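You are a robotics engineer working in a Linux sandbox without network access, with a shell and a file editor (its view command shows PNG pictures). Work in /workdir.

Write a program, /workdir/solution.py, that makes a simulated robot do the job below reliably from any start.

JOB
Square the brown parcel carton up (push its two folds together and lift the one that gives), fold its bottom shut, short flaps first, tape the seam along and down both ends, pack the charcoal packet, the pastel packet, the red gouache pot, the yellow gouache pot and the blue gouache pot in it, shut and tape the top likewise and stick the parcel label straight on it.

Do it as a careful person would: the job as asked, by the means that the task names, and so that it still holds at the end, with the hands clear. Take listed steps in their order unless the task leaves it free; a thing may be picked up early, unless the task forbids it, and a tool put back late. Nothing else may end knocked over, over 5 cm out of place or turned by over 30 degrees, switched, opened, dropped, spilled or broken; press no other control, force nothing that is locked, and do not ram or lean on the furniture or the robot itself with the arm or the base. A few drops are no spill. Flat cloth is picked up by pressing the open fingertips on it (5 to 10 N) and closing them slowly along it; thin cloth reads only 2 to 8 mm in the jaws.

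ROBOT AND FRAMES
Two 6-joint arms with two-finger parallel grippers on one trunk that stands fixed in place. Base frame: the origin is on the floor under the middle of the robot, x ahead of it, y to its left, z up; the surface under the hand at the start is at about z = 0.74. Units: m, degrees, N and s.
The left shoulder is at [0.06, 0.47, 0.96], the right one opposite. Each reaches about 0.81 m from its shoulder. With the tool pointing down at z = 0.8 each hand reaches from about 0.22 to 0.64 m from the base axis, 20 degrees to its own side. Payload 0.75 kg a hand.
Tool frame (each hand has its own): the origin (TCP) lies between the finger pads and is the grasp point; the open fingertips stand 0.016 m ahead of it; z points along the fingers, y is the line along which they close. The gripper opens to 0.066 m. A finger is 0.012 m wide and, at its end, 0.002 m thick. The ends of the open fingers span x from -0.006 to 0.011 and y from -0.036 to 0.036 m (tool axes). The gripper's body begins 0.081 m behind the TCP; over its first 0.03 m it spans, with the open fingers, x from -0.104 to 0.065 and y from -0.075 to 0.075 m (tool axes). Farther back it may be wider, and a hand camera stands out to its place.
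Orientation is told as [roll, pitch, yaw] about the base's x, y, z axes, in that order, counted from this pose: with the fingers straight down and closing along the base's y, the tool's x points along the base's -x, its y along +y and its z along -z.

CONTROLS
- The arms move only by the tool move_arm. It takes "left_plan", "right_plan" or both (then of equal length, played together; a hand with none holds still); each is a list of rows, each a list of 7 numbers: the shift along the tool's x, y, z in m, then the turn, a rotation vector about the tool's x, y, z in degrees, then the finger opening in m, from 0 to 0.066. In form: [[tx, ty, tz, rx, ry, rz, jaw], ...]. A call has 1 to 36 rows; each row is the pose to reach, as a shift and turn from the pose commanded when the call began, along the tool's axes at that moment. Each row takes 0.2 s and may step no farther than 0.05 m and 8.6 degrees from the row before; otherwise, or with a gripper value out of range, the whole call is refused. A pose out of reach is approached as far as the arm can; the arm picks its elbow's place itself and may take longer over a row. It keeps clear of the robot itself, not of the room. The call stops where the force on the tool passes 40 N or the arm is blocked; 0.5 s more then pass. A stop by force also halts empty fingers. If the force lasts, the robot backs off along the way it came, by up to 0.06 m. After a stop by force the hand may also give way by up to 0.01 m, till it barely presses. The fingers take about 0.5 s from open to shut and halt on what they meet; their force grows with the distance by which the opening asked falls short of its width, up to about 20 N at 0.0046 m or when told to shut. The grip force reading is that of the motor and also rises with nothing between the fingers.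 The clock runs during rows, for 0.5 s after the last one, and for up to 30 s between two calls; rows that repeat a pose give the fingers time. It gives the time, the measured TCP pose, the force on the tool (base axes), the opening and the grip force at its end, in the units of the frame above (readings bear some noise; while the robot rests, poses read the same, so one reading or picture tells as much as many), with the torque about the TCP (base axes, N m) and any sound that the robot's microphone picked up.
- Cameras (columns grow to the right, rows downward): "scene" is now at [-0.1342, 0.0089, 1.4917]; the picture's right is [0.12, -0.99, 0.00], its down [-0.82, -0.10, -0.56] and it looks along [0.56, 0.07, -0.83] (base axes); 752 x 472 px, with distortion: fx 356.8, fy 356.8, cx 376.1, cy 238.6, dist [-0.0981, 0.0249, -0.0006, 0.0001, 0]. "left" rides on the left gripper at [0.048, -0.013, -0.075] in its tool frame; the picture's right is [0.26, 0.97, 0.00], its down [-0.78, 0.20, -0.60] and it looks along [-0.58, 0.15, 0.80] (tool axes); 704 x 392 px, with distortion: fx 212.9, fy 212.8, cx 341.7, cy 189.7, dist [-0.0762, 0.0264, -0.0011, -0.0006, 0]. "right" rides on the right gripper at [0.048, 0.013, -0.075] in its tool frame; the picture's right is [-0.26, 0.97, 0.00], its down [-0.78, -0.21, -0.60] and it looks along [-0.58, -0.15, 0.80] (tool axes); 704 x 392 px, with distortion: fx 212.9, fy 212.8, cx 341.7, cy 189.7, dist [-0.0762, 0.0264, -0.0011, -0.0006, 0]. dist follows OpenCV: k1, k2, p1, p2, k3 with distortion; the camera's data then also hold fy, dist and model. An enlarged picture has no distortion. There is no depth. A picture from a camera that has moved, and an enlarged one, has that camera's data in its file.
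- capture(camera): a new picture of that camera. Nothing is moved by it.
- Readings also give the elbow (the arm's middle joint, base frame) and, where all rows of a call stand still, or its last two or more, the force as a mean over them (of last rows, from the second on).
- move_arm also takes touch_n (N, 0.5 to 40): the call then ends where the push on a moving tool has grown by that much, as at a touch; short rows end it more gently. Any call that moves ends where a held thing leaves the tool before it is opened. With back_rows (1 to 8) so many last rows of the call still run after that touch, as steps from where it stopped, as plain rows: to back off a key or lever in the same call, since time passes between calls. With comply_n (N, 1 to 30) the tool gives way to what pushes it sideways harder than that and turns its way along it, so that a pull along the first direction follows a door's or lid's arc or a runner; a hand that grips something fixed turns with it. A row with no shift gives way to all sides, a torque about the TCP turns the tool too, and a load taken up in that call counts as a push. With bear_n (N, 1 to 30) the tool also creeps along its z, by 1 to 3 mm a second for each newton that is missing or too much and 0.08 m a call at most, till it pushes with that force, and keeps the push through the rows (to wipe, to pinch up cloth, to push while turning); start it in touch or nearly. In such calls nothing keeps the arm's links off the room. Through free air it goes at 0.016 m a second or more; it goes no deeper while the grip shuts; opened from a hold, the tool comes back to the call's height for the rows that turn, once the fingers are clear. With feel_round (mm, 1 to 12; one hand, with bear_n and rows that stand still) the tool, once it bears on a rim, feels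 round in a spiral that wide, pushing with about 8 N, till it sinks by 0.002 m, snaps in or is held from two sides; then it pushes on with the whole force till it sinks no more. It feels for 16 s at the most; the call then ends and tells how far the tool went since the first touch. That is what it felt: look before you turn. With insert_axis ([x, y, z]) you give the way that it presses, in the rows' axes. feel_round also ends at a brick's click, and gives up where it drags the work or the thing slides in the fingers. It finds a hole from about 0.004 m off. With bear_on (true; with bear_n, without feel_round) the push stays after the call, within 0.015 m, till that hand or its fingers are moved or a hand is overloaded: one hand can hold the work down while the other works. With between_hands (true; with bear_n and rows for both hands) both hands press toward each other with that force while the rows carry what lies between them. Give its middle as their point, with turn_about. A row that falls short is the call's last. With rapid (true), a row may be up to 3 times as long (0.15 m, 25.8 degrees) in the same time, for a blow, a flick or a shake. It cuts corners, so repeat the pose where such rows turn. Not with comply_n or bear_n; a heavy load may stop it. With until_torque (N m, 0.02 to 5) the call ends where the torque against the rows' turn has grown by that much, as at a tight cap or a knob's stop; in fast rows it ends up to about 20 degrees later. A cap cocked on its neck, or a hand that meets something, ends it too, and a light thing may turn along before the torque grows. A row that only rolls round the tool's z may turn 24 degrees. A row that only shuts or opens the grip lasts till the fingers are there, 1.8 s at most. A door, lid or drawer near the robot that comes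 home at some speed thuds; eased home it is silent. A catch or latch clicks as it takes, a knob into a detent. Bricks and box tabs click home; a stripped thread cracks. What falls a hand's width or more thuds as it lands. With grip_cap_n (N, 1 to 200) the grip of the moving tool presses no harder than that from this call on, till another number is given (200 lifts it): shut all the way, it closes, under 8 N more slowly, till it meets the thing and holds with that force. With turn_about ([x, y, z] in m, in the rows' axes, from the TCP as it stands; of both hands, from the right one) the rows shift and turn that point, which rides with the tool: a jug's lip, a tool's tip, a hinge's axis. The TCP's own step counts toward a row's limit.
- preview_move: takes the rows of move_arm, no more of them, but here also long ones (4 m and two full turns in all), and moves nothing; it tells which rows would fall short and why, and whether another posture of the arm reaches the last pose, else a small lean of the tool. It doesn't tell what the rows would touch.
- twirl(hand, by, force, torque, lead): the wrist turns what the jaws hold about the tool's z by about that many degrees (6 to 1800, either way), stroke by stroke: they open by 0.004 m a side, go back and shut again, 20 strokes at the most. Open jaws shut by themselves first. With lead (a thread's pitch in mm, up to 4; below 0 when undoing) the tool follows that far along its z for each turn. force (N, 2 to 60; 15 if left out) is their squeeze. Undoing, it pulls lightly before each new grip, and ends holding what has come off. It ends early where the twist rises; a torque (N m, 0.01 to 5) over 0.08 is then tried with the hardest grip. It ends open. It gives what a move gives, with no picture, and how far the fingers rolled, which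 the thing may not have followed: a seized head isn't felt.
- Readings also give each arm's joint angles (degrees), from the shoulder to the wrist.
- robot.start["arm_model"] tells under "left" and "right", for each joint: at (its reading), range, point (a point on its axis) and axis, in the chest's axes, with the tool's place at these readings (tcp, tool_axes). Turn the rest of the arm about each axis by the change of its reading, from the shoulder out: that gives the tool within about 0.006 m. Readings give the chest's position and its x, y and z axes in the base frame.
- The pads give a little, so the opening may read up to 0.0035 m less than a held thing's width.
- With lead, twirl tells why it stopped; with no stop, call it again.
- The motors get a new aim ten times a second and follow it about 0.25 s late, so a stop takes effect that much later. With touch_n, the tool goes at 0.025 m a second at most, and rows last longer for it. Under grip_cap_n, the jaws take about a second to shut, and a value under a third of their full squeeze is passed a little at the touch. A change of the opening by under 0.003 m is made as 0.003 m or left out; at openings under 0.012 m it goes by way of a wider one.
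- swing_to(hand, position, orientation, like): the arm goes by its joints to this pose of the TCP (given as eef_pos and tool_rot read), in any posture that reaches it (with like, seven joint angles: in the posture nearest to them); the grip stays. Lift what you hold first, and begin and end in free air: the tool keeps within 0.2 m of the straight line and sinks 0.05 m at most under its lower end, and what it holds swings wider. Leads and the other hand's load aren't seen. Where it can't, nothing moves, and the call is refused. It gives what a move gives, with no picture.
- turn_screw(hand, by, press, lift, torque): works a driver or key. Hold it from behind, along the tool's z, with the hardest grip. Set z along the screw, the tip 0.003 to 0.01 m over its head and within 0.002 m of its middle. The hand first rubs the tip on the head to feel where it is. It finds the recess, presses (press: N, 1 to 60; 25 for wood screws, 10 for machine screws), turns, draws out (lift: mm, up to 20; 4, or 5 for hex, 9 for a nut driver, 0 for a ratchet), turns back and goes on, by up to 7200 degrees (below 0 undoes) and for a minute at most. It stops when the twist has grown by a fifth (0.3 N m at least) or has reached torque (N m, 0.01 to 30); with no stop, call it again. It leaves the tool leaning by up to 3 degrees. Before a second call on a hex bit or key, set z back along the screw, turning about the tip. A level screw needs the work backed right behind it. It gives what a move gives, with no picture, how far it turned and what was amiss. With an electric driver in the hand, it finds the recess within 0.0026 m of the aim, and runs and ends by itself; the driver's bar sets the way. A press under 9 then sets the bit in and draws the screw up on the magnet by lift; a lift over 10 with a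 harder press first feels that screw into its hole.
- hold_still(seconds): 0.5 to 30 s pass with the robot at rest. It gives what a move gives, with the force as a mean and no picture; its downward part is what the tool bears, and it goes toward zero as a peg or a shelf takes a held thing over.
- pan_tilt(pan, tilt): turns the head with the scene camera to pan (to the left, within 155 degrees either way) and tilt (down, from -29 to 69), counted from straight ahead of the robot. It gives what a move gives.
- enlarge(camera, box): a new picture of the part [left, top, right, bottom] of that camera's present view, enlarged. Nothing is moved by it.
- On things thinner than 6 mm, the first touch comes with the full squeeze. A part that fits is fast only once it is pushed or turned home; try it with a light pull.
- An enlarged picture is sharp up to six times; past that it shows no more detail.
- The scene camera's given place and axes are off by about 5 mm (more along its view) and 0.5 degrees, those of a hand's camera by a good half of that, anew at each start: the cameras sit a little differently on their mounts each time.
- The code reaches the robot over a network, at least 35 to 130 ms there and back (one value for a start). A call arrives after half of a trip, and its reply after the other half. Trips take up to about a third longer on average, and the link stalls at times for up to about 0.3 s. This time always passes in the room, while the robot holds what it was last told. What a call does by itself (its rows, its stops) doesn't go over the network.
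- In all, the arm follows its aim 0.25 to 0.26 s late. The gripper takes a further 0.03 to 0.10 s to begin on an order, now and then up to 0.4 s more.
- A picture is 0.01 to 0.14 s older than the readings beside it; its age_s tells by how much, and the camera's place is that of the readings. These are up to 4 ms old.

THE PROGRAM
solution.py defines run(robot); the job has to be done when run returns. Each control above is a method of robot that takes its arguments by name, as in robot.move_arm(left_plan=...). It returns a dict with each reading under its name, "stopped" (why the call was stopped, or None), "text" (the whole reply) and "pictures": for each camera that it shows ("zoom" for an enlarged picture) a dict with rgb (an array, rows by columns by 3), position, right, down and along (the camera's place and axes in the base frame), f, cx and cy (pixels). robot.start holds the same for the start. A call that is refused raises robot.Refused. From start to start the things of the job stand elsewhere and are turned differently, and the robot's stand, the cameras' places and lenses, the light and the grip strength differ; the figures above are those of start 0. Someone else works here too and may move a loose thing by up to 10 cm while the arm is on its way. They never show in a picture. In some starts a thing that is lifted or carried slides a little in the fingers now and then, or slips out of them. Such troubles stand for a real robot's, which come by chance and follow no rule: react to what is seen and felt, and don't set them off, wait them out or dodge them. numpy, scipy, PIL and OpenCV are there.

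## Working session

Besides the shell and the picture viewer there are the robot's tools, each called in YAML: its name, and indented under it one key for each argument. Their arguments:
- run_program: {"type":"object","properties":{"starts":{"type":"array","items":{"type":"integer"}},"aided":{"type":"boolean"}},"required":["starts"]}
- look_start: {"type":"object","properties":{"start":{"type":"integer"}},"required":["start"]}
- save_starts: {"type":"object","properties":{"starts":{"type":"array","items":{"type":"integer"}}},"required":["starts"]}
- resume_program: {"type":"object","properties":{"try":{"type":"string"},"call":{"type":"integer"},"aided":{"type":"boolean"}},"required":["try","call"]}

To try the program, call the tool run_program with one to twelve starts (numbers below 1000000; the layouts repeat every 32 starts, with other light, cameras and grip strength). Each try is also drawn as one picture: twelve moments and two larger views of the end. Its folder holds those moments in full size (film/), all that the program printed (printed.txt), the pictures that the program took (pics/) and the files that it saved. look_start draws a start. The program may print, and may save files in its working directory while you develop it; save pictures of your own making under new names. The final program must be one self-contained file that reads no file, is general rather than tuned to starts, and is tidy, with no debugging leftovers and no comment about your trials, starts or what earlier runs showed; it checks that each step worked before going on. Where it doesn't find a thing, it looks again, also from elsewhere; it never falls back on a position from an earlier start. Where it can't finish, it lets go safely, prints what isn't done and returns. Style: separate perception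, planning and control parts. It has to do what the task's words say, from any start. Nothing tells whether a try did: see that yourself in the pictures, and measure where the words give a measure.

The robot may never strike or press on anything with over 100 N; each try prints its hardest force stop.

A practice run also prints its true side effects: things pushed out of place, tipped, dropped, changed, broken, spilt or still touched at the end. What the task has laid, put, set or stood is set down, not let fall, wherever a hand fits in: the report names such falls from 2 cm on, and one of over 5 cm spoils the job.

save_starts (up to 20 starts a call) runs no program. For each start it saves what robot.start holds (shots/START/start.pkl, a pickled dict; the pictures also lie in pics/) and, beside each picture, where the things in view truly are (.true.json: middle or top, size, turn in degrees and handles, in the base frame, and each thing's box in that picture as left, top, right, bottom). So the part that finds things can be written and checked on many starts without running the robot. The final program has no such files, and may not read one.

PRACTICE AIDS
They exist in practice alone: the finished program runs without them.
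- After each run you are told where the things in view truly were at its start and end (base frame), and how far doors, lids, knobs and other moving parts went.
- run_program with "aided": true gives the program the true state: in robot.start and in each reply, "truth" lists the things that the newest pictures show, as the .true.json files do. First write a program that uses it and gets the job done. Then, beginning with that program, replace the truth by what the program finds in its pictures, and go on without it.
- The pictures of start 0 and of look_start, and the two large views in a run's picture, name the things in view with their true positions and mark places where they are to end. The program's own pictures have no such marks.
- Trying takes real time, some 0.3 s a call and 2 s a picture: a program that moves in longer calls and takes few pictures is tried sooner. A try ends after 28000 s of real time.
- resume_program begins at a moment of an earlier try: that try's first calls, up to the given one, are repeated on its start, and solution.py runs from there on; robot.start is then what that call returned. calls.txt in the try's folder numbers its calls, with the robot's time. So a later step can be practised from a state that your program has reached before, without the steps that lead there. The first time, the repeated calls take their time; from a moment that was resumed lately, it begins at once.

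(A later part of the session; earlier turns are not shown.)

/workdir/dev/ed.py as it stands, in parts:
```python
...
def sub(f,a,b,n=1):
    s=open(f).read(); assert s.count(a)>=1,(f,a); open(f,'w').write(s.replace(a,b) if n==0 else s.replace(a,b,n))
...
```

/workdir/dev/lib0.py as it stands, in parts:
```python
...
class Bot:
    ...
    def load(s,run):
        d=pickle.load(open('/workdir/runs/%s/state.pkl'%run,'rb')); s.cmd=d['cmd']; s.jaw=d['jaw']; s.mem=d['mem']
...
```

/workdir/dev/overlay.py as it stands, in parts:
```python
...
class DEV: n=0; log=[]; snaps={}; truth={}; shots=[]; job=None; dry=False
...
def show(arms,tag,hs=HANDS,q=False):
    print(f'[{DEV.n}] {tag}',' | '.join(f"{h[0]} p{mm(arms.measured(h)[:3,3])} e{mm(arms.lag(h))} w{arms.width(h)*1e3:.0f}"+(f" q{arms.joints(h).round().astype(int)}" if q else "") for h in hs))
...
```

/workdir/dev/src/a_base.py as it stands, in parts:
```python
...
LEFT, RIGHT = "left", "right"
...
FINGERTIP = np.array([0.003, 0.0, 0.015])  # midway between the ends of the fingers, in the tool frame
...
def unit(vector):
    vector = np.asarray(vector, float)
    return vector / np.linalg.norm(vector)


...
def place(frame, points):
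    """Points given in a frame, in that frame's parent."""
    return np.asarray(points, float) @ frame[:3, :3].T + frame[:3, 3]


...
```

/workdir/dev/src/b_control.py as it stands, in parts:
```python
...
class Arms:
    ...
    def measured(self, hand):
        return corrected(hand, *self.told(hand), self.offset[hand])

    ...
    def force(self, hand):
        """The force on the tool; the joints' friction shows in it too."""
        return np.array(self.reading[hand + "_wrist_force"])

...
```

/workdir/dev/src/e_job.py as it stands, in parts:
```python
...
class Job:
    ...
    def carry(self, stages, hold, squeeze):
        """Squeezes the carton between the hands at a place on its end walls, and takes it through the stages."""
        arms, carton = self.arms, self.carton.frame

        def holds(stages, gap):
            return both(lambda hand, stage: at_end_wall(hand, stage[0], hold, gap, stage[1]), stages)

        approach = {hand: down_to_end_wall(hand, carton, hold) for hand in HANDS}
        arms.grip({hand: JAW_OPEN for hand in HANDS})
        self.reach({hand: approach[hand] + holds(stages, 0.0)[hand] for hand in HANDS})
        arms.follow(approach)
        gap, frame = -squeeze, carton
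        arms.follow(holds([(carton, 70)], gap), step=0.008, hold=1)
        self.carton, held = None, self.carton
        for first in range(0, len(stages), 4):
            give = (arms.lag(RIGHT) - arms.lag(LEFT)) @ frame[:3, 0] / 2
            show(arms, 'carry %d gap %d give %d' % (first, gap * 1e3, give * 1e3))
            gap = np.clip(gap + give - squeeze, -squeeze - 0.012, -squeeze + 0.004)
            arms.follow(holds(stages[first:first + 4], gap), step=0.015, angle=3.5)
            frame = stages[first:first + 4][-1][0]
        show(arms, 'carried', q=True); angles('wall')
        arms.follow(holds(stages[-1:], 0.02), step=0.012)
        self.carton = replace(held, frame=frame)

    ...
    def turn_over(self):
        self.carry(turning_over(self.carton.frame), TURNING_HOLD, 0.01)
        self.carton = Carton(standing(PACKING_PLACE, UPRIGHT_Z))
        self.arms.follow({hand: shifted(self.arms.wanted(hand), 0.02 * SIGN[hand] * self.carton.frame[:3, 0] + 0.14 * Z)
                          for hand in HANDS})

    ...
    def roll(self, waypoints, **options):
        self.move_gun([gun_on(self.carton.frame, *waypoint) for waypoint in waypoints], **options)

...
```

```bash
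cd /workdir; cat dev/overlay.py dev/build.py dev/dry.py dev/dry_patch.py dev/out.sh dev/lg.py dev/ed.py
```

```text
# ---- DEV OVERLAY ----
import sys,pickle,glob,copy,traceback,time,os
np.set_printoptions(precision=3,suppress=True,linewidth=200)
mm=lambda v:np.round(np.asarray(v)*1e3).astype(int)
class DEV: n=0; log=[]; snaps={}; truth={}; shots=[]; job=None; dry=False
_call=Arms.call
def _dcall(s,name,**kw):
    r=_call(s,name,**kw); DEV.n+=1
    for t in r.get('truth',[]): DEV.truth[t['name'].replace('brown parcel ','')]=t
    DEV.now={t['name'].replace('brown parcel ',''):t for t in r.get('truth',[])}
    DEV.log.append((DEV.n,name,{k:v for k,v in kw.items() if 'plan' not in k},{k:v for k,v in r.items() if k not in('pictures','text')},{h:s.aim[h].wanted for h in HANDS}))
    if r.get('stopped'): print(f'  [{DEV.n}] STOP',r['stopped'][:70])
    if r.get('heard') and 'rip' not in r['heard'] and 'snap' not in r['heard']: print(f'  [{DEV.n}] heard',r['heard'])
    return r
Arms.call=_dcall
def show(arms,tag,hs=HANDS,q=False):
    print(f'[{DEV.n}] {tag}',' | '.join(f"{h[0]} p{mm(arms.measured(h)[:3,3])} e{mm(arms.lag(h))} w{arms.width(h)*1e3:.0f}"+(f" q{arms.joints(h).round().astype(int)}" if q else "") for h in hs))
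def angles(*keys):
    print('   T',' '.join(sorted('%s=%d'%(''.join(w[0] for w in n.split()[1:3]),t['now']) for n,t in DEV.now.items() if 'now' in t and (not keys or any(k in n for k in keys)))))
def keep(tag,pic,arms,**extra):
    DEV.shots.append(dict(tag=tag,n=DEV.n,pic={**pic,'rgb':cv2.imencode('.png',pic['rgb'])[1]},truth=copy.deepcopy(DEV.truth),now=copy.deepcopy(DEV.now),tool={h:arms.measured(h) for h in HANDS},width={h:arms.width(h) for h in HANDS},**extra))
import io
class _P(pickle.Pickler):
    def persistent_id(s,o):
        if o is DEV.robot: return '@robot'
        if isinstance(o,Thing): return '#'+o.name
        if isinstance(o,type) and globals().get(o.__name__) is o and o.__module__==__name__: return o.__name__
class _U(pickle.Unpickler):
    def persistent_load(s,k): return DEV.robot if k=='@robot' else [t for t in GOODS+(GUN,LABEL,FLAT_CARTON) if t.name==k[1:]][0] if k[0]=='#' else globals()[k]
def _dumps(o):
    import copyreg
    def red(x): return (object.__new__,(type(x),),x.__dict__)
    f=io.BytesIO(); p=_P(f); p.dispatch_table={c:red for c in globals().values() if isinstance(c,type) and c.__module__==__name__ and not issubclass(c,Exception)}; p.dump(o); return f.getvalue()
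def snap(name):
    j=DEV.job; j.arms.reading={k:v for k,v in j.arms.reading.items() if k!='pictures'}
    DEV.snaps[name]=(DEV.n,_dumps((j,DEV.truth))); print(f'== {name} @{DEV.n} t={j.arms.reading.get("t")}')
def restore(run,name,start='*'):
    C=[]
    for f in sorted(glob.glob('/workdir/runs/%03d_start%s/snap.pkl'%(run,start))):
        S=pickle.load(open(f,'rb'))
        if name not in S: continue
        j,t=_U(io.BytesIO(S[name][1])).load(); r=j.arms.reading; r0=DEV.robot.start
        C.append((sum(np.abs(np.subtract(r[h+'_joint angles'],r0[h+'_joint angles'])).sum() for h in HANDS)+abs(r['t']-r0['t']),len(C),S,j,t,f))
    d,_,DEV.snaps,DEV.job,DEV.truth,f=min(C); DEV.n=DEV.snaps[name][0]; DEV.now=dict(DEV.truth); print('restored',f[14:-9],name,round(d,1)); return DEV.job
def truebox():
    T=DEV.now
    try:
        W={k:np.array(T['carton %s wall'%k]['centre']) for k in('left','right') if 'carton %s wall'%k in T}
        if len(W)==2:
            c=(W['left']+W['right'])/2; u=W['right']-W['left']; return '%s y%.0f'%(mm(c),np.degrees(np.arctan2(u[1],u[0])))
        t=T['carton inside']; return 'in %s y%s'%(mm(t['top']),t['yaw'])
    except KeyError: return None
_look=Eyes.look
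def _dlook(s,point,radius,*a,**k):
    c=s.arms.call
    def cc(name,**kw):
        r=c(name,**kw)
        if 'zoom' in r.get('pictures',{}): keep(sys._getframe(3).f_code.co_name,r['pictures']['zoom'],s.arms,mount=s.calibration.mount,hue=s.table_hue,q={h:s.arms.joints(h) for h in HANDS})
        return r
    s.arms.call=cc
    try: return _look(s,point,radius,*a,**k)
    finally: del s.arms.call
Eyes.look=_dlook
def truegun(like):
    t=DEV.now.get('red tape gun')
    if DEV.dry or not t: return None
    c=np.array(t['centre']); R=Rotation.align_vectors([np.array(t['handles'][0])-c,like[:3,1]],[[-.094,-.0165,0],Y],weights=[np.inf,1])[0].as_matrix()
    return pose(c-GUN_Z*R[:,2],R)
def rollererr(G):
    T=truegun(G); return None if T is None else mm(place(invert(G),place(T,ROLLER))-ROLLER)
def trueframe(like):
    T=DEV.now; t=T.get('carton inside')
    if not t: return like
    return level(*t['top'][:2],like[2,3],yaw_of(like)+wrap(t['yaw']-yaw_of(like),180))
def gunrep(J,w):
    if DEV.dry: return
    C=trueframe(J.carton.frame); T=truegun(J.arms.measured(RIGHT)@invert(J.grip)); L=invert(C)@T if T is not None else np.eye(4); r=DEV.log[-1][3]
    return ' '.join(map(str,(DEV.n,*mm(w[:2]),int(w[2]),'>',*mm(place(L,ROLLER)-LID*Z),round(np.degrees(np.arctan2(-L[2,0],L[0,0]))),'e',*mm(J.roller_lag()@C[:3,:3])[::2],'b',*mm(C[:2,3]),round(yaw_of(C)))))
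def cal(J): c=J.eyes.calibration; print('cal',len(c.sightings),len(c.touches)//3,mm(c.mount[:3,3]),turn_vector(c.mount[:3,:3]).round(1),c.offset[LEFT].round(1),c.offset[RIGHT].round(1))
def tru(name):
    t=DEV.truth.get(name); return t and '%s %s y%s t%s'%(name,mm(t.get('centre',t.get('top'))),t.get('yaw'),t.get('tilt'))
def fr(F): return 'None' if F is None else '%s y%.0f'%(mm(F[:3,3]),yaw_of(F))
def dev_run(robot,main):
    sys.stdout=open('out.txt','w',buffering=1); DEV.dry=getattr(robot,'dry',False) is True; DEV.robot=robot
    try: main(robot)
    except Exception: print(' < '.join('%s:%d'%(f.name,f.lineno) for f in traceback.extract_tb(sys.exc_info()[2])[::-1][:7]),'\nERROR',repr(sys.exc_info()[1])[:300])
    finally:
        pickle.dump(DEV.log,open('log.pkl','wb')); pickle.dump(DEV.snaps,open('snap.pkl','wb')); pickle.dump(DEV.shots,open('shots.pkl','wb'))
def farwall(J):
    C=J.carton.frame; T=C@pose([.17,-.02,LID+.03],level_jaws(-X,88)); J.arms.travel(RIGHT,[raised(T,.04),T]); J.arms.follow({RIGHT:T})
    keep('farwall',J.arms.call('capture',camera='right')['pictures']['right'],J.arms); J.arms.follow({RIGHT:raised(T,.04)}); J.park([RIGHT])
def inhand(J,good,grip):
    t=DEV.now.get(good.name)
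    if DEV.dry or not t: return
    C=trueframe(J.carton.frame); W=J.arms.measured(LEFT)@invert(grip)
    print('    in box',mm(place(invert(C),t['centre'])+[0,0,LID-good.size[2]/2]),'y',round(wrap(t['yaw']-yaw_of(C)-90,180)),'t',t.get('tilt'),'| told',mm(place(invert(J.carton.frame),W[:3,3])+LID*Z),'box',mm(C[:2,3]),round(yaw_of(C)))
"""build.py [dev 'python lines for the overlay config']  -> /workdir/solution.py"""
import sys,glob
src=''.join(open(f).read() for f in sorted(glob.glob('/workdir/dev/src/*.py')))
if len(sys.argv)>1:
    src+='\n\n'+open('/workdir/dev/overlay.py').read()+'\n'+open('/workdir/dev/exp.py').read()
open('/workdir/solution.py','w').write(src.rstrip()+'\n')
"""offline kinematic dry run of solution.py: perception returns what is expected; warns of jumps, stretched arms, table/deck/hand-hand contact"""
import sys,os,pickle,re,traceback,numpy as np
sys.path.insert(0,'/workdir'); os.makedirs('/tmp/dry',exist_ok=True); os.chdir('/tmp/dry'); sys.dont_write_bytecode=True
import solution as S
from scipy.spatial import ConvexHull
class Fake:
    dry=True
    class Refused(Exception): pass
    start=pickle.load(open('/workdir/shots/3/start.pkl','rb'))
    def __getattr__(s,name):
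        def f(**kw):
            if name in('capture','enlarge'): p=s.start['pictures']; return dict(stopped=None,pictures={**p,'zoom':p['scene']})
            for k in('left_plan','right_plan'):
                if k in kw: assert len(kw[k])<=36; W.t+=.2*len(kw[k])/(1+('left_plan' in kw and 'right_plan' in kw))
            W.t+=.6+kw.get('seconds',0); return dict(stopped=None)
        return f
class W: t=0; seen=set(); world={}; width={}
A=S.Arms
A.measured=(lambda o:lambda s,h:s.aim[h].wanted if hasattr(s,'aim') else o(s,h))(A.measured)
A.joints=(lambda o:lambda s,h:s.aim[h].joints if hasattr(s,'aim') else o(s,h))(A.joints)
def _lag(J):
    C=J.carton.frame; r=S.place(S.invert(C)@J.arms.wanted('right')@S.invert(J.grip),S.ROLLER); dz=S.LID+.012-r[2]; du=S.END+.012-abs(r[0])
    return C[:3,:3]@(np.zeros(3) if min(dz,du)<0 else dz*S.Z if dz<du else du*np.sign(r[0])*S.X)
S.Job.roller_lag=_lag
A.feel_down=lambda s,*a,**k:False
S.Eyes.sight_fingertips=lambda s,h:2; S.Eyes.update_calibration=lambda s:0
S.refine=lambda v,e,f,start,steps:np.array(start,float); S.agreement=lambda *a:(1,1,0)
S.Room.around=lambda s,p:.02
def caller(): return [f for f in traceback.extract_stack() if f.filename.endswith('solution.py')]
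S.locate=lambda v,t,near,reach:S.level(*near,t.foot,-90 if t is S.FLAT_CARTON else 0)
A.width=(lambda o:lambda s,h:o(s,h) if not hasattr(s,'jaw') else s.jaw[h] or {'gun':.022,'pack':.043,'lab':.0005}.get(next((k for f in caller()[::-1] for k in('gun','pack','lab') if k in f.name),0),.004))(A.width)
if os.path.exists('/workdir/dev/dry_patch.py'): exec(open('/workdir/dev/dry_patch.py').read())
def warn(kind,msg):
    w=[f for f in caller() if f.name not in('roll','move_gun','stroke','hover','look_again','_send','move','follow','glide','travel','reach','run','dev_run','park')][-1]
    if (kind,w.lineno) not in W.seen: W.seen.add((kind,w.lineno)); print(f'   ! {msg} in {w.name}:{w.lineno} {w.line[:60]}')
BODY=[S.block((-.03,.03),(-.075,.075),(-.16,-.081)),S.block((-.104,0),(-.025,.025),(-.12,-.081)),S.block((0,.065),(-.02,.02),(-.11,-.07))]
def cloud(T): return np.vstack([S.place(T,b) for b in BODY])
def dense(B): return np.vstack([(B[:,None]*w+B[None]*(1-w)).reshape(-1,3) for w in(.5,.25,.1)])
HC=np.vstack([dense(b) for b in BODY])
def arm_cloud(h,q,w):
    T,p,_=S.chain(h,q); F=np.array([[x,sd*(w/2+.012),z] for x in(-.008,.012) for sd in(-1,1) for z in np.arange(-.08,.017,.016)])
    L=np.vstack([np.linspace(a,b,12) for a,b in((p[2],p[4]),(p[4],S.backed(T,.15)[:3,3]))])
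    out=[S.place(T,HC),S.place(T,F),L-.03*S.Z]
    if h=='right' and s_load(h): out+=[S.place(T@S.invert(S.DEV.job.grip),dense(b[::3])) for b in S.GUN_BULK]
    return np.vstack(out)
def s_load(h): return getattr(S.DEV.job,'grip',None) is not None
def gap(P,solids):
    g=9
    for B in solids:
        E=np.array([B[4]-B[0],B[2]-B[0],B[1]-B[0]]); n=np.linalg.norm(E,axis=1); L=(P-B[0])@(E/n[:,None]).T
        g=min(g,np.linalg.norm(np.maximum(np.maximum(-L,L-n),0),axis=1).min())
    return g
_send=A._send
def send(s,aims,opt):
    for h,a in aims.items():
        Q=np.array([x.joints for x in a]); j=abs(np.diff(Q,axis=0)).max()
        if j>22: warn('j'+h,f'{h} jump {j:.0f}')
        if Q[:,2].min()<50: warn('q'+h,f'{h} q3min {Q[:,2].min():.0f}')
        P=np.vstack([cloud(x.wanted) for x in a])
        if P[:,2].min()<.765: warn('t'+h,f'{h} body z {P[:,2].min():.3f}')
        if h=='right' and s_load(h):
            G=np.vstack([S.place(x.wanted@S.invert(S.DEV.job.grip),dense(b[::3])) for x in a for b in S.GUN_BULK]); z=G[G[:,0]<.19,2].min(initial=1)
            if z<.85: warn('g',f'gun over deck z {z:.3f}')
        if P[P[:,0]<.19,2].min(initial=1)<.845: warn('d'+h,f'{h} over deck z {P[P[:,0]<.19,2].min():.3f}')
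    C=getattr(S.DEV.job,'carton',None)
    if isinstance(C,S.Carton) and any(f.name=='glide' or f.name=='move_gun' and not any(g.name=='stroke' for g in caller()) for f in caller()):
        for h,a in aims.items():
            g=min(gap(arm_cloud(h,x.joints,s.jaw[h]),C.solids()) for x in a[1:])
            if g<.02: warn('c'+h,f'{h} glides {g*1e3:.0f} mm from carton')
    n=max(map(len,aims.values())); g=9
    for i in range(n):
        T=[aims[h][min(i,len(aims[h])-1)].wanted if h in aims else s.aim[h].wanted for h in S.HANDS]
        if np.linalg.norm(T[0][:3,3]-T[1][:3,3])<.4:
            for a,b in((0,1),(1,0)):
                P=S.place(S.invert(T[b]),np.vstack([S.place(T[a],(x[:,None]*w+x[None]*(1-w)).reshape(-1,3)) for x in BODY for w in(.5,.25)]))
                for B in BODY: g=min(g,np.linalg.norm(np.maximum(np.maximum(B.min(0)-P,P-B.max(0)),0),axis=1).min())
    if g<.02: warn('h',f'hands {g*1e3:.0f} mm apart')
    return _send(s,aims,opt)
A._send=send
S.show=S.angles=lambda *a,**k:None
S.run(Fake()); sys.stdout=sys.__stdout__; print(''.join(l for l in open('out.txt') if re.search(sys.argv[1] if sys.argv[1:] else '!|ERROR|<|==',l)),'t',round(W.t))
S.Eyes.bare_spots=lambda *a:[]
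_roll=S.Job.roll
def roll(J,w,**k):
    _roll(J,w,**k)
    if np.linalg.norm(J.roller_lag())>.009: J.arms.sounds.append('rip')
S.Job.roll=roll
_loc=S.locate
S.locate=lambda v,t,near,reach:S.level(*{'c':(.528,.525),'p':(.456,.481),'r':(.338,.28),'y':(.291,.434),'b':(.379,.434)}[t.name[0]],t.foot,-59) if t in S.GOODS else _loc(v,t,near,reach)
#!/bin/bash
# out.sh [regex]: out.txt of every start of the newest run
cd /workdir; N=${N:-$(ls runs | grep -E '^[0-9]' | sort -n | tail -1 | cut -c1-3)}
for d in runs/${N}_*; do echo "#### $d"; grep -E "${1:-.}" $d/out.txt | cut -c1-${W:-170} | tail -${T:-60}; done
"""lg.py run start from to [names]: truth per call"""
import sys,pickle,numpy as np
r,s,a,b=map(int,sys.argv[1:5]); keys=sys.argv[5:] or ['carton']
for n,name,kw,rp,w in pickle.load(open('/workdir/runs/%03d_start%d/log.pkl'%(r,s),'rb')):
    if a<=n<=b:
        T={t['name'].replace('brown parcel ',''):t for t in rp.get('truth',[])}
        f=lambda t:'%s%s'%((np.array(t.get('centre',t.get('top')))*1e3).round().astype(int),' '.join('%s%s'%(k[0],t[k]) for k in('yaw','tilt','now') if k in t))
        print(n,name[:4],' | '.join(f(T[k]) if k in T else '-' for k in keys),*[(np.array(rp[h+'_eef_pos'])*1e3).round().astype(int) for h in('left','right') if h+'_eef_pos' in rp],rp.get('heard') or '')
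D='/workdir/dev/src/'; A,B,C,P,J=[D+n for n in('a_base.py','b_control.py','c_view.py','d_plan.py','e_job.py')]
def sub(f,a,b,n=1):
    s=open(f).read(); assert s.count(a)>=1,(f,a); open(f,'w').write(s.replace(a,b) if n==0 else s.replace(a,b,n))
def between(f,a,b,new):
    s=open(f).read(); i=s.index(a); j=s.index(b,i) if b else len(s); open(f,'w').write(s[:i]+new+s[j:])
def add(f,new): open(f,'a').write(new)
```

```bash
cd /workdir; ls runs | tail -5; ls runs/055*; cat runs/055*/printed.txt | cut -c1-220; tail -30 runs/055*/calls.txt | cut -c1-200
```

```text
051_start5
052_start5
053_start5
054_start5
055_start5
calls.txt
film
film.png
log.pkl
out.txt
pics
printed.txt
shots.pkl
snap.pkl
solution.py
217 493.4 s move_arm
218 496.6 s move_arm
219 499.6 s move_arm
220 499.7 s enlarge
221 504.1 s move_arm
222 505.0 s move_arm
223 505.1 s capture
224 506.1 s move_arm
225 509.2 s move_arm
226 510.6 s move_arm
227 518.4 s move_arm
228 520.6 s move_arm
229 522.4 s move_arm
230 523.8 s move_arm
231 526.3 s move_arm
232 529.3 s move_arm
233 532.3 s move_arm
234 535.3 s move_arm
235 538.2 s move_arm
236 541.2 s move_arm
237 544.2 s move_arm
238 547.2 s move_arm
239 549.4 s move_arm
240 551.6 s move_arm
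241 553.0 s move_arm
242 554.8 s move_arm
243 556.9 s move_arm
244 559.5 s move_arm
245 559.6 s enlarge
246 566.0 s move_arm
```

```bash
cd /workdir; cat runs/055_start5/out.txt | cut -c1-200; python3 dev/lg.py 55 5 229 243 "carton inside" "carton left wall" "carton right wall" | cut -c1-220
```

```text
restored 054_start5 clear 1.6
[230] carry 0 gap -10 give 10 l p[259 -23 864] e[-7  0  0] w66 | r p[ 487 -157  863] e[ 11 -11  -1] w66
[231] carry 4 gap -9 give 10 l p[307  66 869] e[-1  4 -5] w66 | r p[ 439 -163  871] e[ 10 -14  -3] w66
[232] carry 8 gap -9 give 8 l p[379 138 877] e[ 5  9 -6] w66 | r p[ 379 -129  877] e[ 5 -9 -6] w66
[233] carry 12 gap -10 give 10 l p[398 160 912] e[ 6  9 -3] w66 | r p[ 399 -119  911] e[  8 -11  -3] w66
[234] carry 16 gap -10 give 10 l p[408 170 928] e[ 7 11  0] w66 | r p[ 410 -110  926] e[  9 -11  -1] w66
[235] carry 20 gap -9 give 9 l p[409 170 926] e[ 6 10  0] w66 | r p[ 410 -110  925] e[  8 -10  -1] w66
[236] carry 24 gap -10 give 10 l p[410 170 924] e[ 7 10 -1] w66 | r p[ 411 -110  921] e[  8 -10  -3] w66
[237] carry 28 gap -9 give 10 l p[410 171 922] e[ 8 11  0] w66 | r p[ 413 -110  921] e[ 11 -10  -2] w66
[238] carry 32 gap -9 give 10 l p[407 170 920] e[ 7 10 -2] w66 | r p[ 410 -111  920] e[ 10 -10  -2] w66
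  [239] heard thud
[239] carry 36 gap -9 give 2 l p[395 182 885] e[ 1  2 -1] w66 | r p[396 -88 885] e[ 2 -3 -1] w66
[240] carried l p[390 186 829] e[0 2 0] w66 q[ 22  25 119  77  45  50] | r p[392 -60 842] e[ 2  5 13] w66 q[ 38  32 104  78  37  65]
   T bw=88 lw=92
   seen [400   8] [-87.   4.  12.  -6.   5.] 1.0 0.95 | true [392   6 792] y-87
   T bt=1 ft=0 lt=1 lw=92 rt=60 rw=92
== upright @245 t=559.5
travel:480 < reach:1363 < spread_long_flaps:1578 < main:1839 < dev_run:1821 
ERROR Trouble('the left hand has no posture for [0.46 0.04 0.97]')
229 move [375 -68 921]y-32.0 | [268  -3 876]n92.0 | - [249  -1 863] [ 494 -155  866] 
230 move [380 -76 921]y-32.0 | [274 -11 876]n92.0 | - [264 -12 861] [ 484 -156  861] 
231 move [385 -42 927]y-61.0 | [325  67 882]n92.0 | - [308  75 867] [ 436 -162  869] 
232 move [390   2 921]y-91.0 | [393 127 876]n92.0 | - [379 141 881] [ 374 -128  875] 
233 move [389  19 921]y-92.0 | [393 143 876]n92.0 | - [408 165 925] [ 390 -115  908] 
234 move [403  28 941]y-91.0 | [391 153 897]n92.0 | - [422 180 942] [ 400 -105  924] 
235 move [413  28 939]y-90.0 | [377 153 911]n92.0 | - [423 180 940] [ 400 -105  922] 
236 move [420  28 927]y-89.0 | [373 152 929]n92.0 | - [424 180 938] [ 401 -105  919] 
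237 move [421  29 916]y-87.0 | [384 153 946]n92.0 | - [423 181 936] [ 402 -105  918] 
238 move [411  29 907]y-87.0 | [401 153 951]n92.0 | - [421 180 934] [ 399 -106  917] 
239 move - | [389 169 792]n92.0 | - [406 186 898] [387 -84 882] thud
240 move - | [387 168 792]n92.0 | - [398 187 839] [384 -57 839] 
241 move - | [386 133 793]n92.0 | - [398 222 840] [384 -92 839] 
242 move - | [385 128 792]n92.0 | - [392 244 979] [ 384 -119  965] 
243 move - | [385 128 792]n92.0 | - [ 397  323 1170] [ 384 -119  967] 
```

View /workdir/runs/055_start5/film.png

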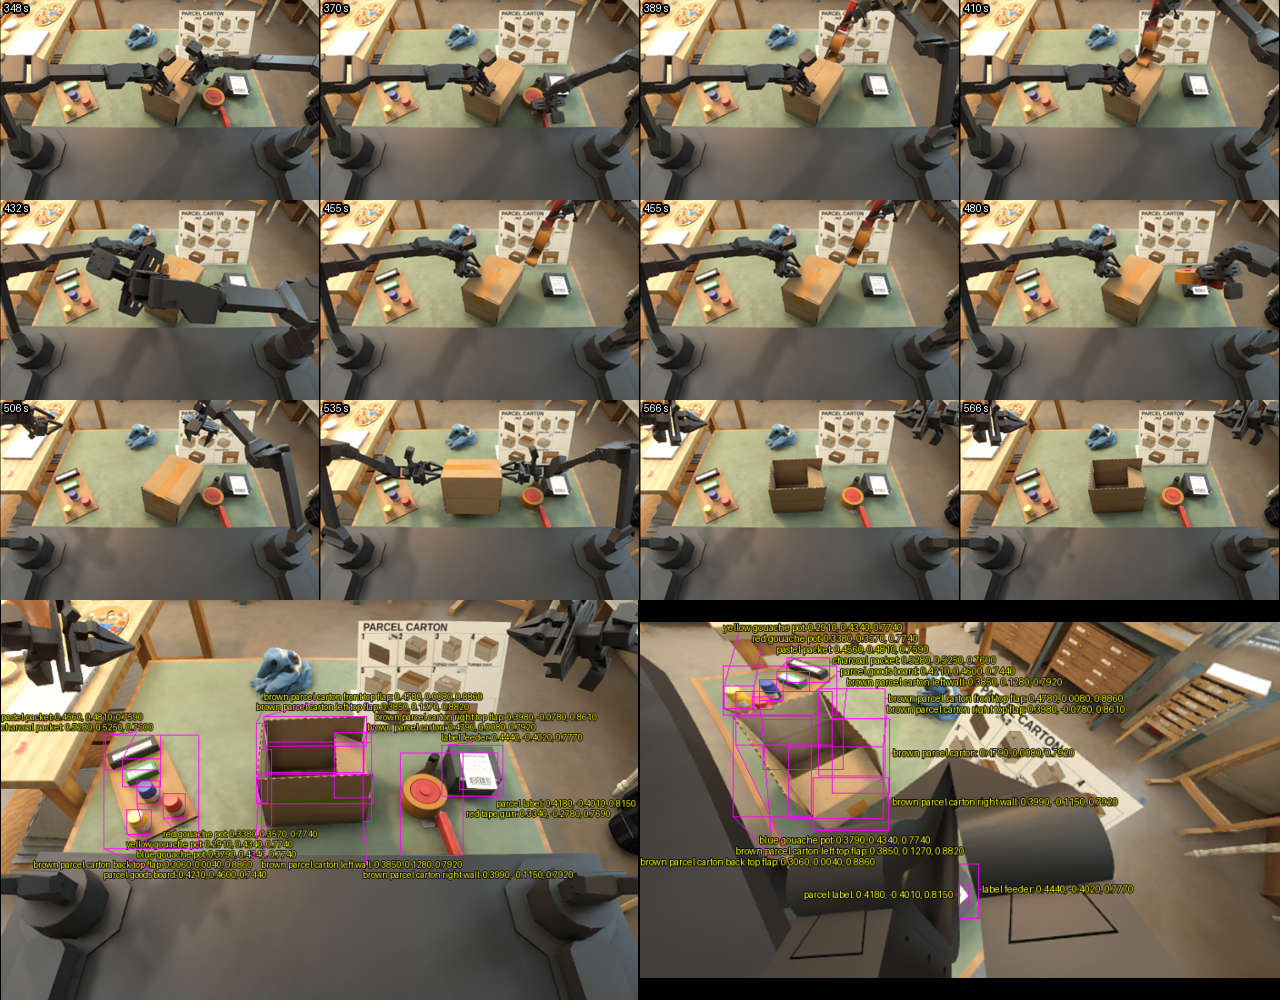

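```bash
cd /workdir; python3 - <<'E'
import pickle,numpy as np
np.set_printoptions(precision=3,suppress=True,linewidth=200)
for n,name,kw,rp,w in pickle.load(open('runs/055_start5/log.pkl','rb')):
    if 229<=n<=240:
        T={t['name'].replace('brown parcel ',''):t for t in rp.get('truth',[])}
        print(n,rp['t'],'F',rp['left_wrist_force'],rp['right_wrist_force'],'rot',rp['left_tool_rot'],rp['right_tool_rot'])
        print('    ',' '.join('%s%s'%(k[7:].replace(' flap','').replace(' ','_'),(np.array(t.get('centre',t.get('top')))*1e3).round().astype(int)) for k,t in T.items() if k.startswith('carton')))
E
cat runs/055_start5/film/* >/dev/null; ls runs/055_start5/film
```

```text
229 522.4 F [1.1, -2.3, 4.4] [4.3, 2.6, 3.8] rot [-0.3, -13.6, -26.3] [1.2, -15.6, 149.6]
     [ 329 -142  876] inside[375 -68 921] left_wall[268  -3 876] left_top[268  -3 787] left_bottom[306 -24 919] right_bottom[ 439 -109  919] front_bottom[ 352 -105  927] back_bottom[392 -28 927] back_wall[415   9 876] front_top[ 330 -142  783]
230 523.8 F [-13.7, 21.6, 3.2] [26.1, 4.5, -1.1] rot [-0.5, -16.0, -26.4] [1.3, -17.7, 149.8]
     [ 335 -150  876] inside[380 -76 921] left_wall[274 -11 876] right_bottom[ 444 -117  919] left_bottom[311 -32 919] left_top[274 -11 787] front_bottom[ 357 -113  927] back_bottom[398 -36 927] back_wall[421   1 876] front_top[ 335 -149  783]
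231 526.3 F [3.0, -3.6, -2.6] [16.8, -1.1, -3.5] rot [-2.5, -16.6, -55.8] [0.1, -17.5, 120.8]
     [309 -84 882] inside[385 -42 927] left_wall[325  67 882] right_bottom[ 420 -109  927] left_bottom[347  30 925] left_top[326  67 792] front_bottom[346 -63 933] back_bottom[420 -16 933] back_wall[458   5 883] front_top[311 -84 788]
232 529.3 F [9.7, 2.4, -3.5] [9.2, -1.5, -3.0] rot [-4.1, -30.3, -85.6] [-0.2, -27.6, 91.1]
     [303   5 876] inside[390   2 921] left_wall[393 127 876] right_bottom[386 -73 920] left_bottom[393  84 920] left_top[393 127 787] front_bottom[346   3 927] back_bottom[433   7 927] back_wall[477   6 876] front_top[304   4 783]
233 532.3 F [1.7, 14.1, 3.9] [1.0, -14.7, 4.7] rot [-2.7, -72.9, -84.4] [-0.3, -68.1, 91.4]
     [303  21 876] inside[389  19 921] left_wall[393 143 876] left_bottom[393 100 920] right_bottom[386 -57 920] left_top[393 143 787] back_bottom[433  24 927] front_bottom[346  20 927] back_wall[476  22 876] front_top[304  21 783]
234 535.3 F [-9.3, 17.7, 4.3] [-9.0, -20.0, 4.6] rot [-101.7, -69.0, 15.1] [88.1, -69.5, 2.6]
     [306  30 927] inside[403  28 941] left_wall[391 153 897] left_bottom[405 110 938] right_bottom[400 -47 941] left_top[361 153 812] back_bottom[446  34 932] front_bottom[364  29 961] back_wall[471  33 870] front_top[277  30 838]
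235 538.2 F [-5.0, 16.4, 1.4] [-4.5, -17.2, 0.5] rot [-94.7, -29.1, 6.4] [89.1, -28.9, 1.5]
     [328  30 987] inside[413  28 939] left_wall[377 153 911] left_bottom[413 110 934] right_bottom[411 -47 942] left_top[301 152 861] back_bottom[442  33 905] front_bottom[394  30 978] back_wall[424  32 842] front_top[250  29 935]
236 541.2 F [-4.7, 13.7, 2.6] [-8.9, -15.6, 4.0] rot [-94.1, 10.7, 3.4] [89.2, 10.8, 0.9]
     [ 386   30 1019] inside[420  28 927] left_wall[373 152 929] left_bottom[418 110 924] right_bottom[422 -47 931] left_top[284 151 939] back_bottom[421  33 883] front_bottom[431  30 970] back_wall[366  31 846] front_top[ 293   29 1029]
237 544.2 F [3.2, 12.7, 2.0] [3.5, -13.6, 1.9] rot [-96.1, 50.5, -0.4] [89.0, 50.8, -0.2]
     [ 453   33 1008] inside[421  29 916] left_wall[384 153 946] left_bottom[415 111 914] right_bottom[426 -46 918] left_top[ 322  151 1011] back_bottom[393  33 882] front_bottom[456  32 942] back_wall[327  30 889] front_top[ 387   31 1076]
238 547.2 F [5.2, 12.9, -2.4] [5.3, -11.9, -1.5] rot [168.0, 86.0, -97.9] [-61.9, 88.9, -151.1]
     [495  34 956] inside[411  29 907] left_wall[401 153 951] left_bottom[405 111 907] right_bottom[417 -46 906] left_top[ 396  153 1041] back_bottom[368  33 899] front_bottom[455  32 903] back_wall[322  30 946] front_top[ 489   34 1050]
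239 549.4 F [7.6, 1.8, -5.7] [-0.7, -6.0, -5.5] rot [4.2, 69.7, 96.9] [-1.1, 65.1, -89.6]
     [481  48 792] left_top[389 164 882] left_wall[389 169 792] left_bottom[390 126 747] right_bottom[399 -31 746] front_top[481  48 886] back_wall[308  47 792] back_bottom[351  48 742] front_bottom[438  46 742]
240 551.6 F [-1.8, 4.3, 3.5] [-3.0, -3.6, 13.0] rot [3.6, 51.5, 95.7] [0.0, 48.5, -89.0]
     [479  47 792] left_wall[387 168 792] left_top[387 167 882] right_bottom[398 -33 746] left_bottom[387 125 747] back_wall[306  45 792] front_top[479  47 886] back_bottom[349  47 742] front_bottom[436  45 742]
00_348s.png
01_370s.png
02_389s.png
03_410s.png
04_432s.png
05_455s.png
06_455s.png
07_480s.png
08_506s.png
09_535s.png
10_566s.png
11_566s.png
```

```bash
cd /workdir/dev
cat >> overlay.py <<'E'
def holdrep(arms):
    T=DEV.now
    try:
        c=np.array(T['carton left wall']['centre']); z=unit(c-T['carton left top flap']['centre']); p=place(arms.measured(LEFT),FINGERTIP)-c
        return 'hold z %d rest %d wallz %d F %d %d'%(p@z*1e3,np.linalg.norm(p-z*(p@z))*1e3,c[2]*1e3,arms.force(LEFT)[1],arms.force(RIGHT)[1])
    except KeyError: return '-'
E
python3 - <<'E'
from ed import *
sub(J,"for first in range(0, len(stages), 4):","for first in range(0, len(stages), 2):")
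sub(J,"stages[first:first + 4]","stages[first:first + 2]",0)
sub(J,"show(arms, 'carry %d gap %d give %d' % (first, gap * 1e3, give * 1e3))","print(DEV.n, 'carry %d gap %d give %d' % (first, gap * 1e3, give * 1e3), holdrep(arms))")
sub(J,"TURNING_HOLD, 0.01)","TURNING_HOLD, 0.018)")
E
cd ..; python3 dev/build.py dev && python3 dev/dry.py
```

```text
   ! left glides 20 mm from carton in carry:1530 self.reach({hand: approach[hand] + holds(stages, 0.0)[hand] 
   ! right glides 20 mm from carton in carry:1530 self.reach({hand: approach[hand] + holds(stages, 0.0)[hand] 
   ! right q3min 46 in carry:1531 arms.follow(approach)
== upright @255 t=509.0
== spread @263 t=509.0
== packed @324 t=509.0
== short2 @333 t=509.0
== moved2 @348 t=509.0
   ! left glides 16 mm from carton in fold_long_flaps:1593 self.reach(paths)
   ! hands 17 mm apart in fold_long_flaps:1594 arms.follow(paths, step=0.015)
   ! hands 14 mm apart in fold_long_flaps:1598 arms.follow({LEFT: [on_long_flap(LEFT, carton, 90, 0.008), a
   ! right over deck z 0.844 in grasp_gun:1426 arms.follow({RIGHT: [raised(gun_hold(gun), 0.05), gun_hold(g
   ! right over deck z 0.844 in grip:439 self.move({}, jaws=jaws, hold=3 if force is None else 7, **o
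   ! right over deck z 0.844 in take_gun:1647 arms.follow({RIGHT: lifting(self.gun)}, step=0.015, hold=3)
   ! right glides 18 mm from carton in take_gun:1650 return self.move_gun(way_to_seam(self.gun, carton))
   ! right glides 18 mm from carton in tape:1711 self.roll([(0.0, 0.05, 90)] * (stroke is DOWN_NEAR_WALL) + [
   ! right glides 16 mm from carton in tape:1712 self.move_gun([beyond_carton(carton)])
   ! right glides 18 mm from carton in put_gun_down:1725 self.move_gun([beyond] + swung(beyond, high))
   ! right over deck z 0.840 in put_gun_down:1731 arms.follow({RIGHT: lying_flat}, step=0.012)
   ! right over deck z 0.840 in let_go_of_gun:1436 self.arms.follow({RIGHT: raised(self.arms.wanted(RIGHT), 0.1
 t 428
```

resume_program:
  try: "054_start5"
  call: 225
  aided: true

```text
start 5: the program ran to its end; ended at 573 s after 31 calls; force stops 0; side effects: none; picture: runs/056_start5/film.png
truly, at the start (base frame, m): charcoal packet middle [0.528, 0.525, 0.76], turned -59.0 degrees; brown parcel carton inside top [0.344, 0.167, 0.828], turned -107.0 degrees; pastel packet middle [0.456, 0.481, 0.759], turned -59.0 degrees; red gouache pot middle [0.338, 0.357, 0.774], turned -59.0 degrees; yellow gouache pot middle [0.291, 0.434, 0.774], turned -59.0 degrees; blue gouache pot middle [0.379, 0.434, 0.774], turned -59.0 degrees; parcel label middle [0.418, -0.401, 0.815], turned -92.0 degrees; brown parcel carton back bottom flap middle [0.248, 0.018, 0.752], turned to 0.0 degrees (shut 90.0, open 0.0); brown parcel carton back wall middle [0.338, -0.009, 0.752], turned to 178.0 degrees (shut 90.0, open 0.0); brown parcel carton back top flap middle [0.428, -0.036, 0.752], turned to 0.0 degrees (shut 90.0, open 0.0); brown parcel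 carton front bottom flap middle [0.297, 0.181, 0.742], turned to 0.0 degrees (shut 90.0, open 0.0); brown parcel carton left bottom flap middle [0.311, 0.213, 0.749], turned to 0.0 degrees (shut 90.0, open 0.0); brown parcel carton left wall middle [0.397, 0.187, 0.749], turned to 2.0 degrees (shut 90.0, open 0.0); brown parcel carton front top flap middle [0.477, 0.127, 0.742], turned to 0.0 degrees (shut 90.0, open 0.0); brown parcel carton left top flap middle [0.483, 0.161, 0.749], turned to 0.0 degrees (shut 90.0, open 0.0); parcel goods board middle [0.421, 0.46, 0.744], turned -59.0 degrees
truly, at the end (base frame, m): brown parcel carton middle [0.485, 0.014, 0.792], turned -87.0 degrees; charcoal packet middle [0.528, 0.525, 0.76], turned -59.0 degrees; pastel packet middle [0.456, 0.481, 0.759], turned -59.0 degrees; red gouache pot middle [0.338, 0.357, 0.774], turned -59.0 degrees; yellow gouache pot middle [0.291, 0.434, 0.774], turned -59.0 degrees; blue gouache pot middle [0.379, 0.434, 0.774], turned -59.0 degrees; parcel label middle [0.418, -0.401, 0.815], turned -92.0 degrees; brown parcel carton left top flap middle [0.392, 0.098, 0.864], turned to 55.3 degrees (shut 90.0, open 0.0); label feeder middle [0.444, -0.402, 0.777], turned -92.0 degrees; brown parcel carton right top flap middle [0.405, -0.072, 0.86], turned to 60.6 degrees (shut 90.0, open 0.0); red tape gun middle [0.334, -0.278, 0.769], turned 8.0 degrees; brown parcel carton left wall middle [0.391, 0.134, 0.792], turned to 92.1 degrees (shut 90.0, open 0.0); brown parcel carton front top flap middle [0.485, 0.014, 0.886], turned to 0.2 degrees (shut 90.0, open 0.0); brown parcel carton back top flap middle [0.312, 0.011, 0.886], turned to 0.2 degrees (shut 90.0, open 0.0); parcel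 goods board middle [0.421, 0.46, 0.744], turned -59.0 degrees
truly, parts that move: brown parcel carton back bottom flap turns from 90 (shut) to 0 (open) degrees: 0 at the start, 0 to 90.4 on the way, 90.2 at the end; brown parcel carton back wall turns from 90 (shut) to 0 (open) degrees: 178 at the start, 87.9 to 178 on the way, 87.9 at the end; brown parcel carton back top flap turns from 90 (shut) to 0 (open) degrees: 0 at the start, 0 to 1.4 on the way, 0.2 at the end; brown parcel carton front bottom flap turns from 90 (shut) to 0 (open) degrees: 0 at the start, 0 to 90.2 on the way, 90.2 at the end; brown parcel carton left bottom flap turns from 90 (shut) to 0 (open) degrees: 0 at the start, 0 to 95.3 on the way, 91.1 at the end; brown parcel carton left wall turns from 90 (shut) to 0 (open) degrees: 2 at the start, 2 to 92.1 on the way, 92.1 at the end; brown parcel carton front top flap turns from 90 (shut) to 0 (open) degrees: 0 at the start, 0 to 0.7 on the way, 0.2 at the end; brown parcel carton left top flap turns from 90 (shut) to 0 (open) degrees: 0 at the start, 0 to 105.2 on the way, 55.3 at the end
```

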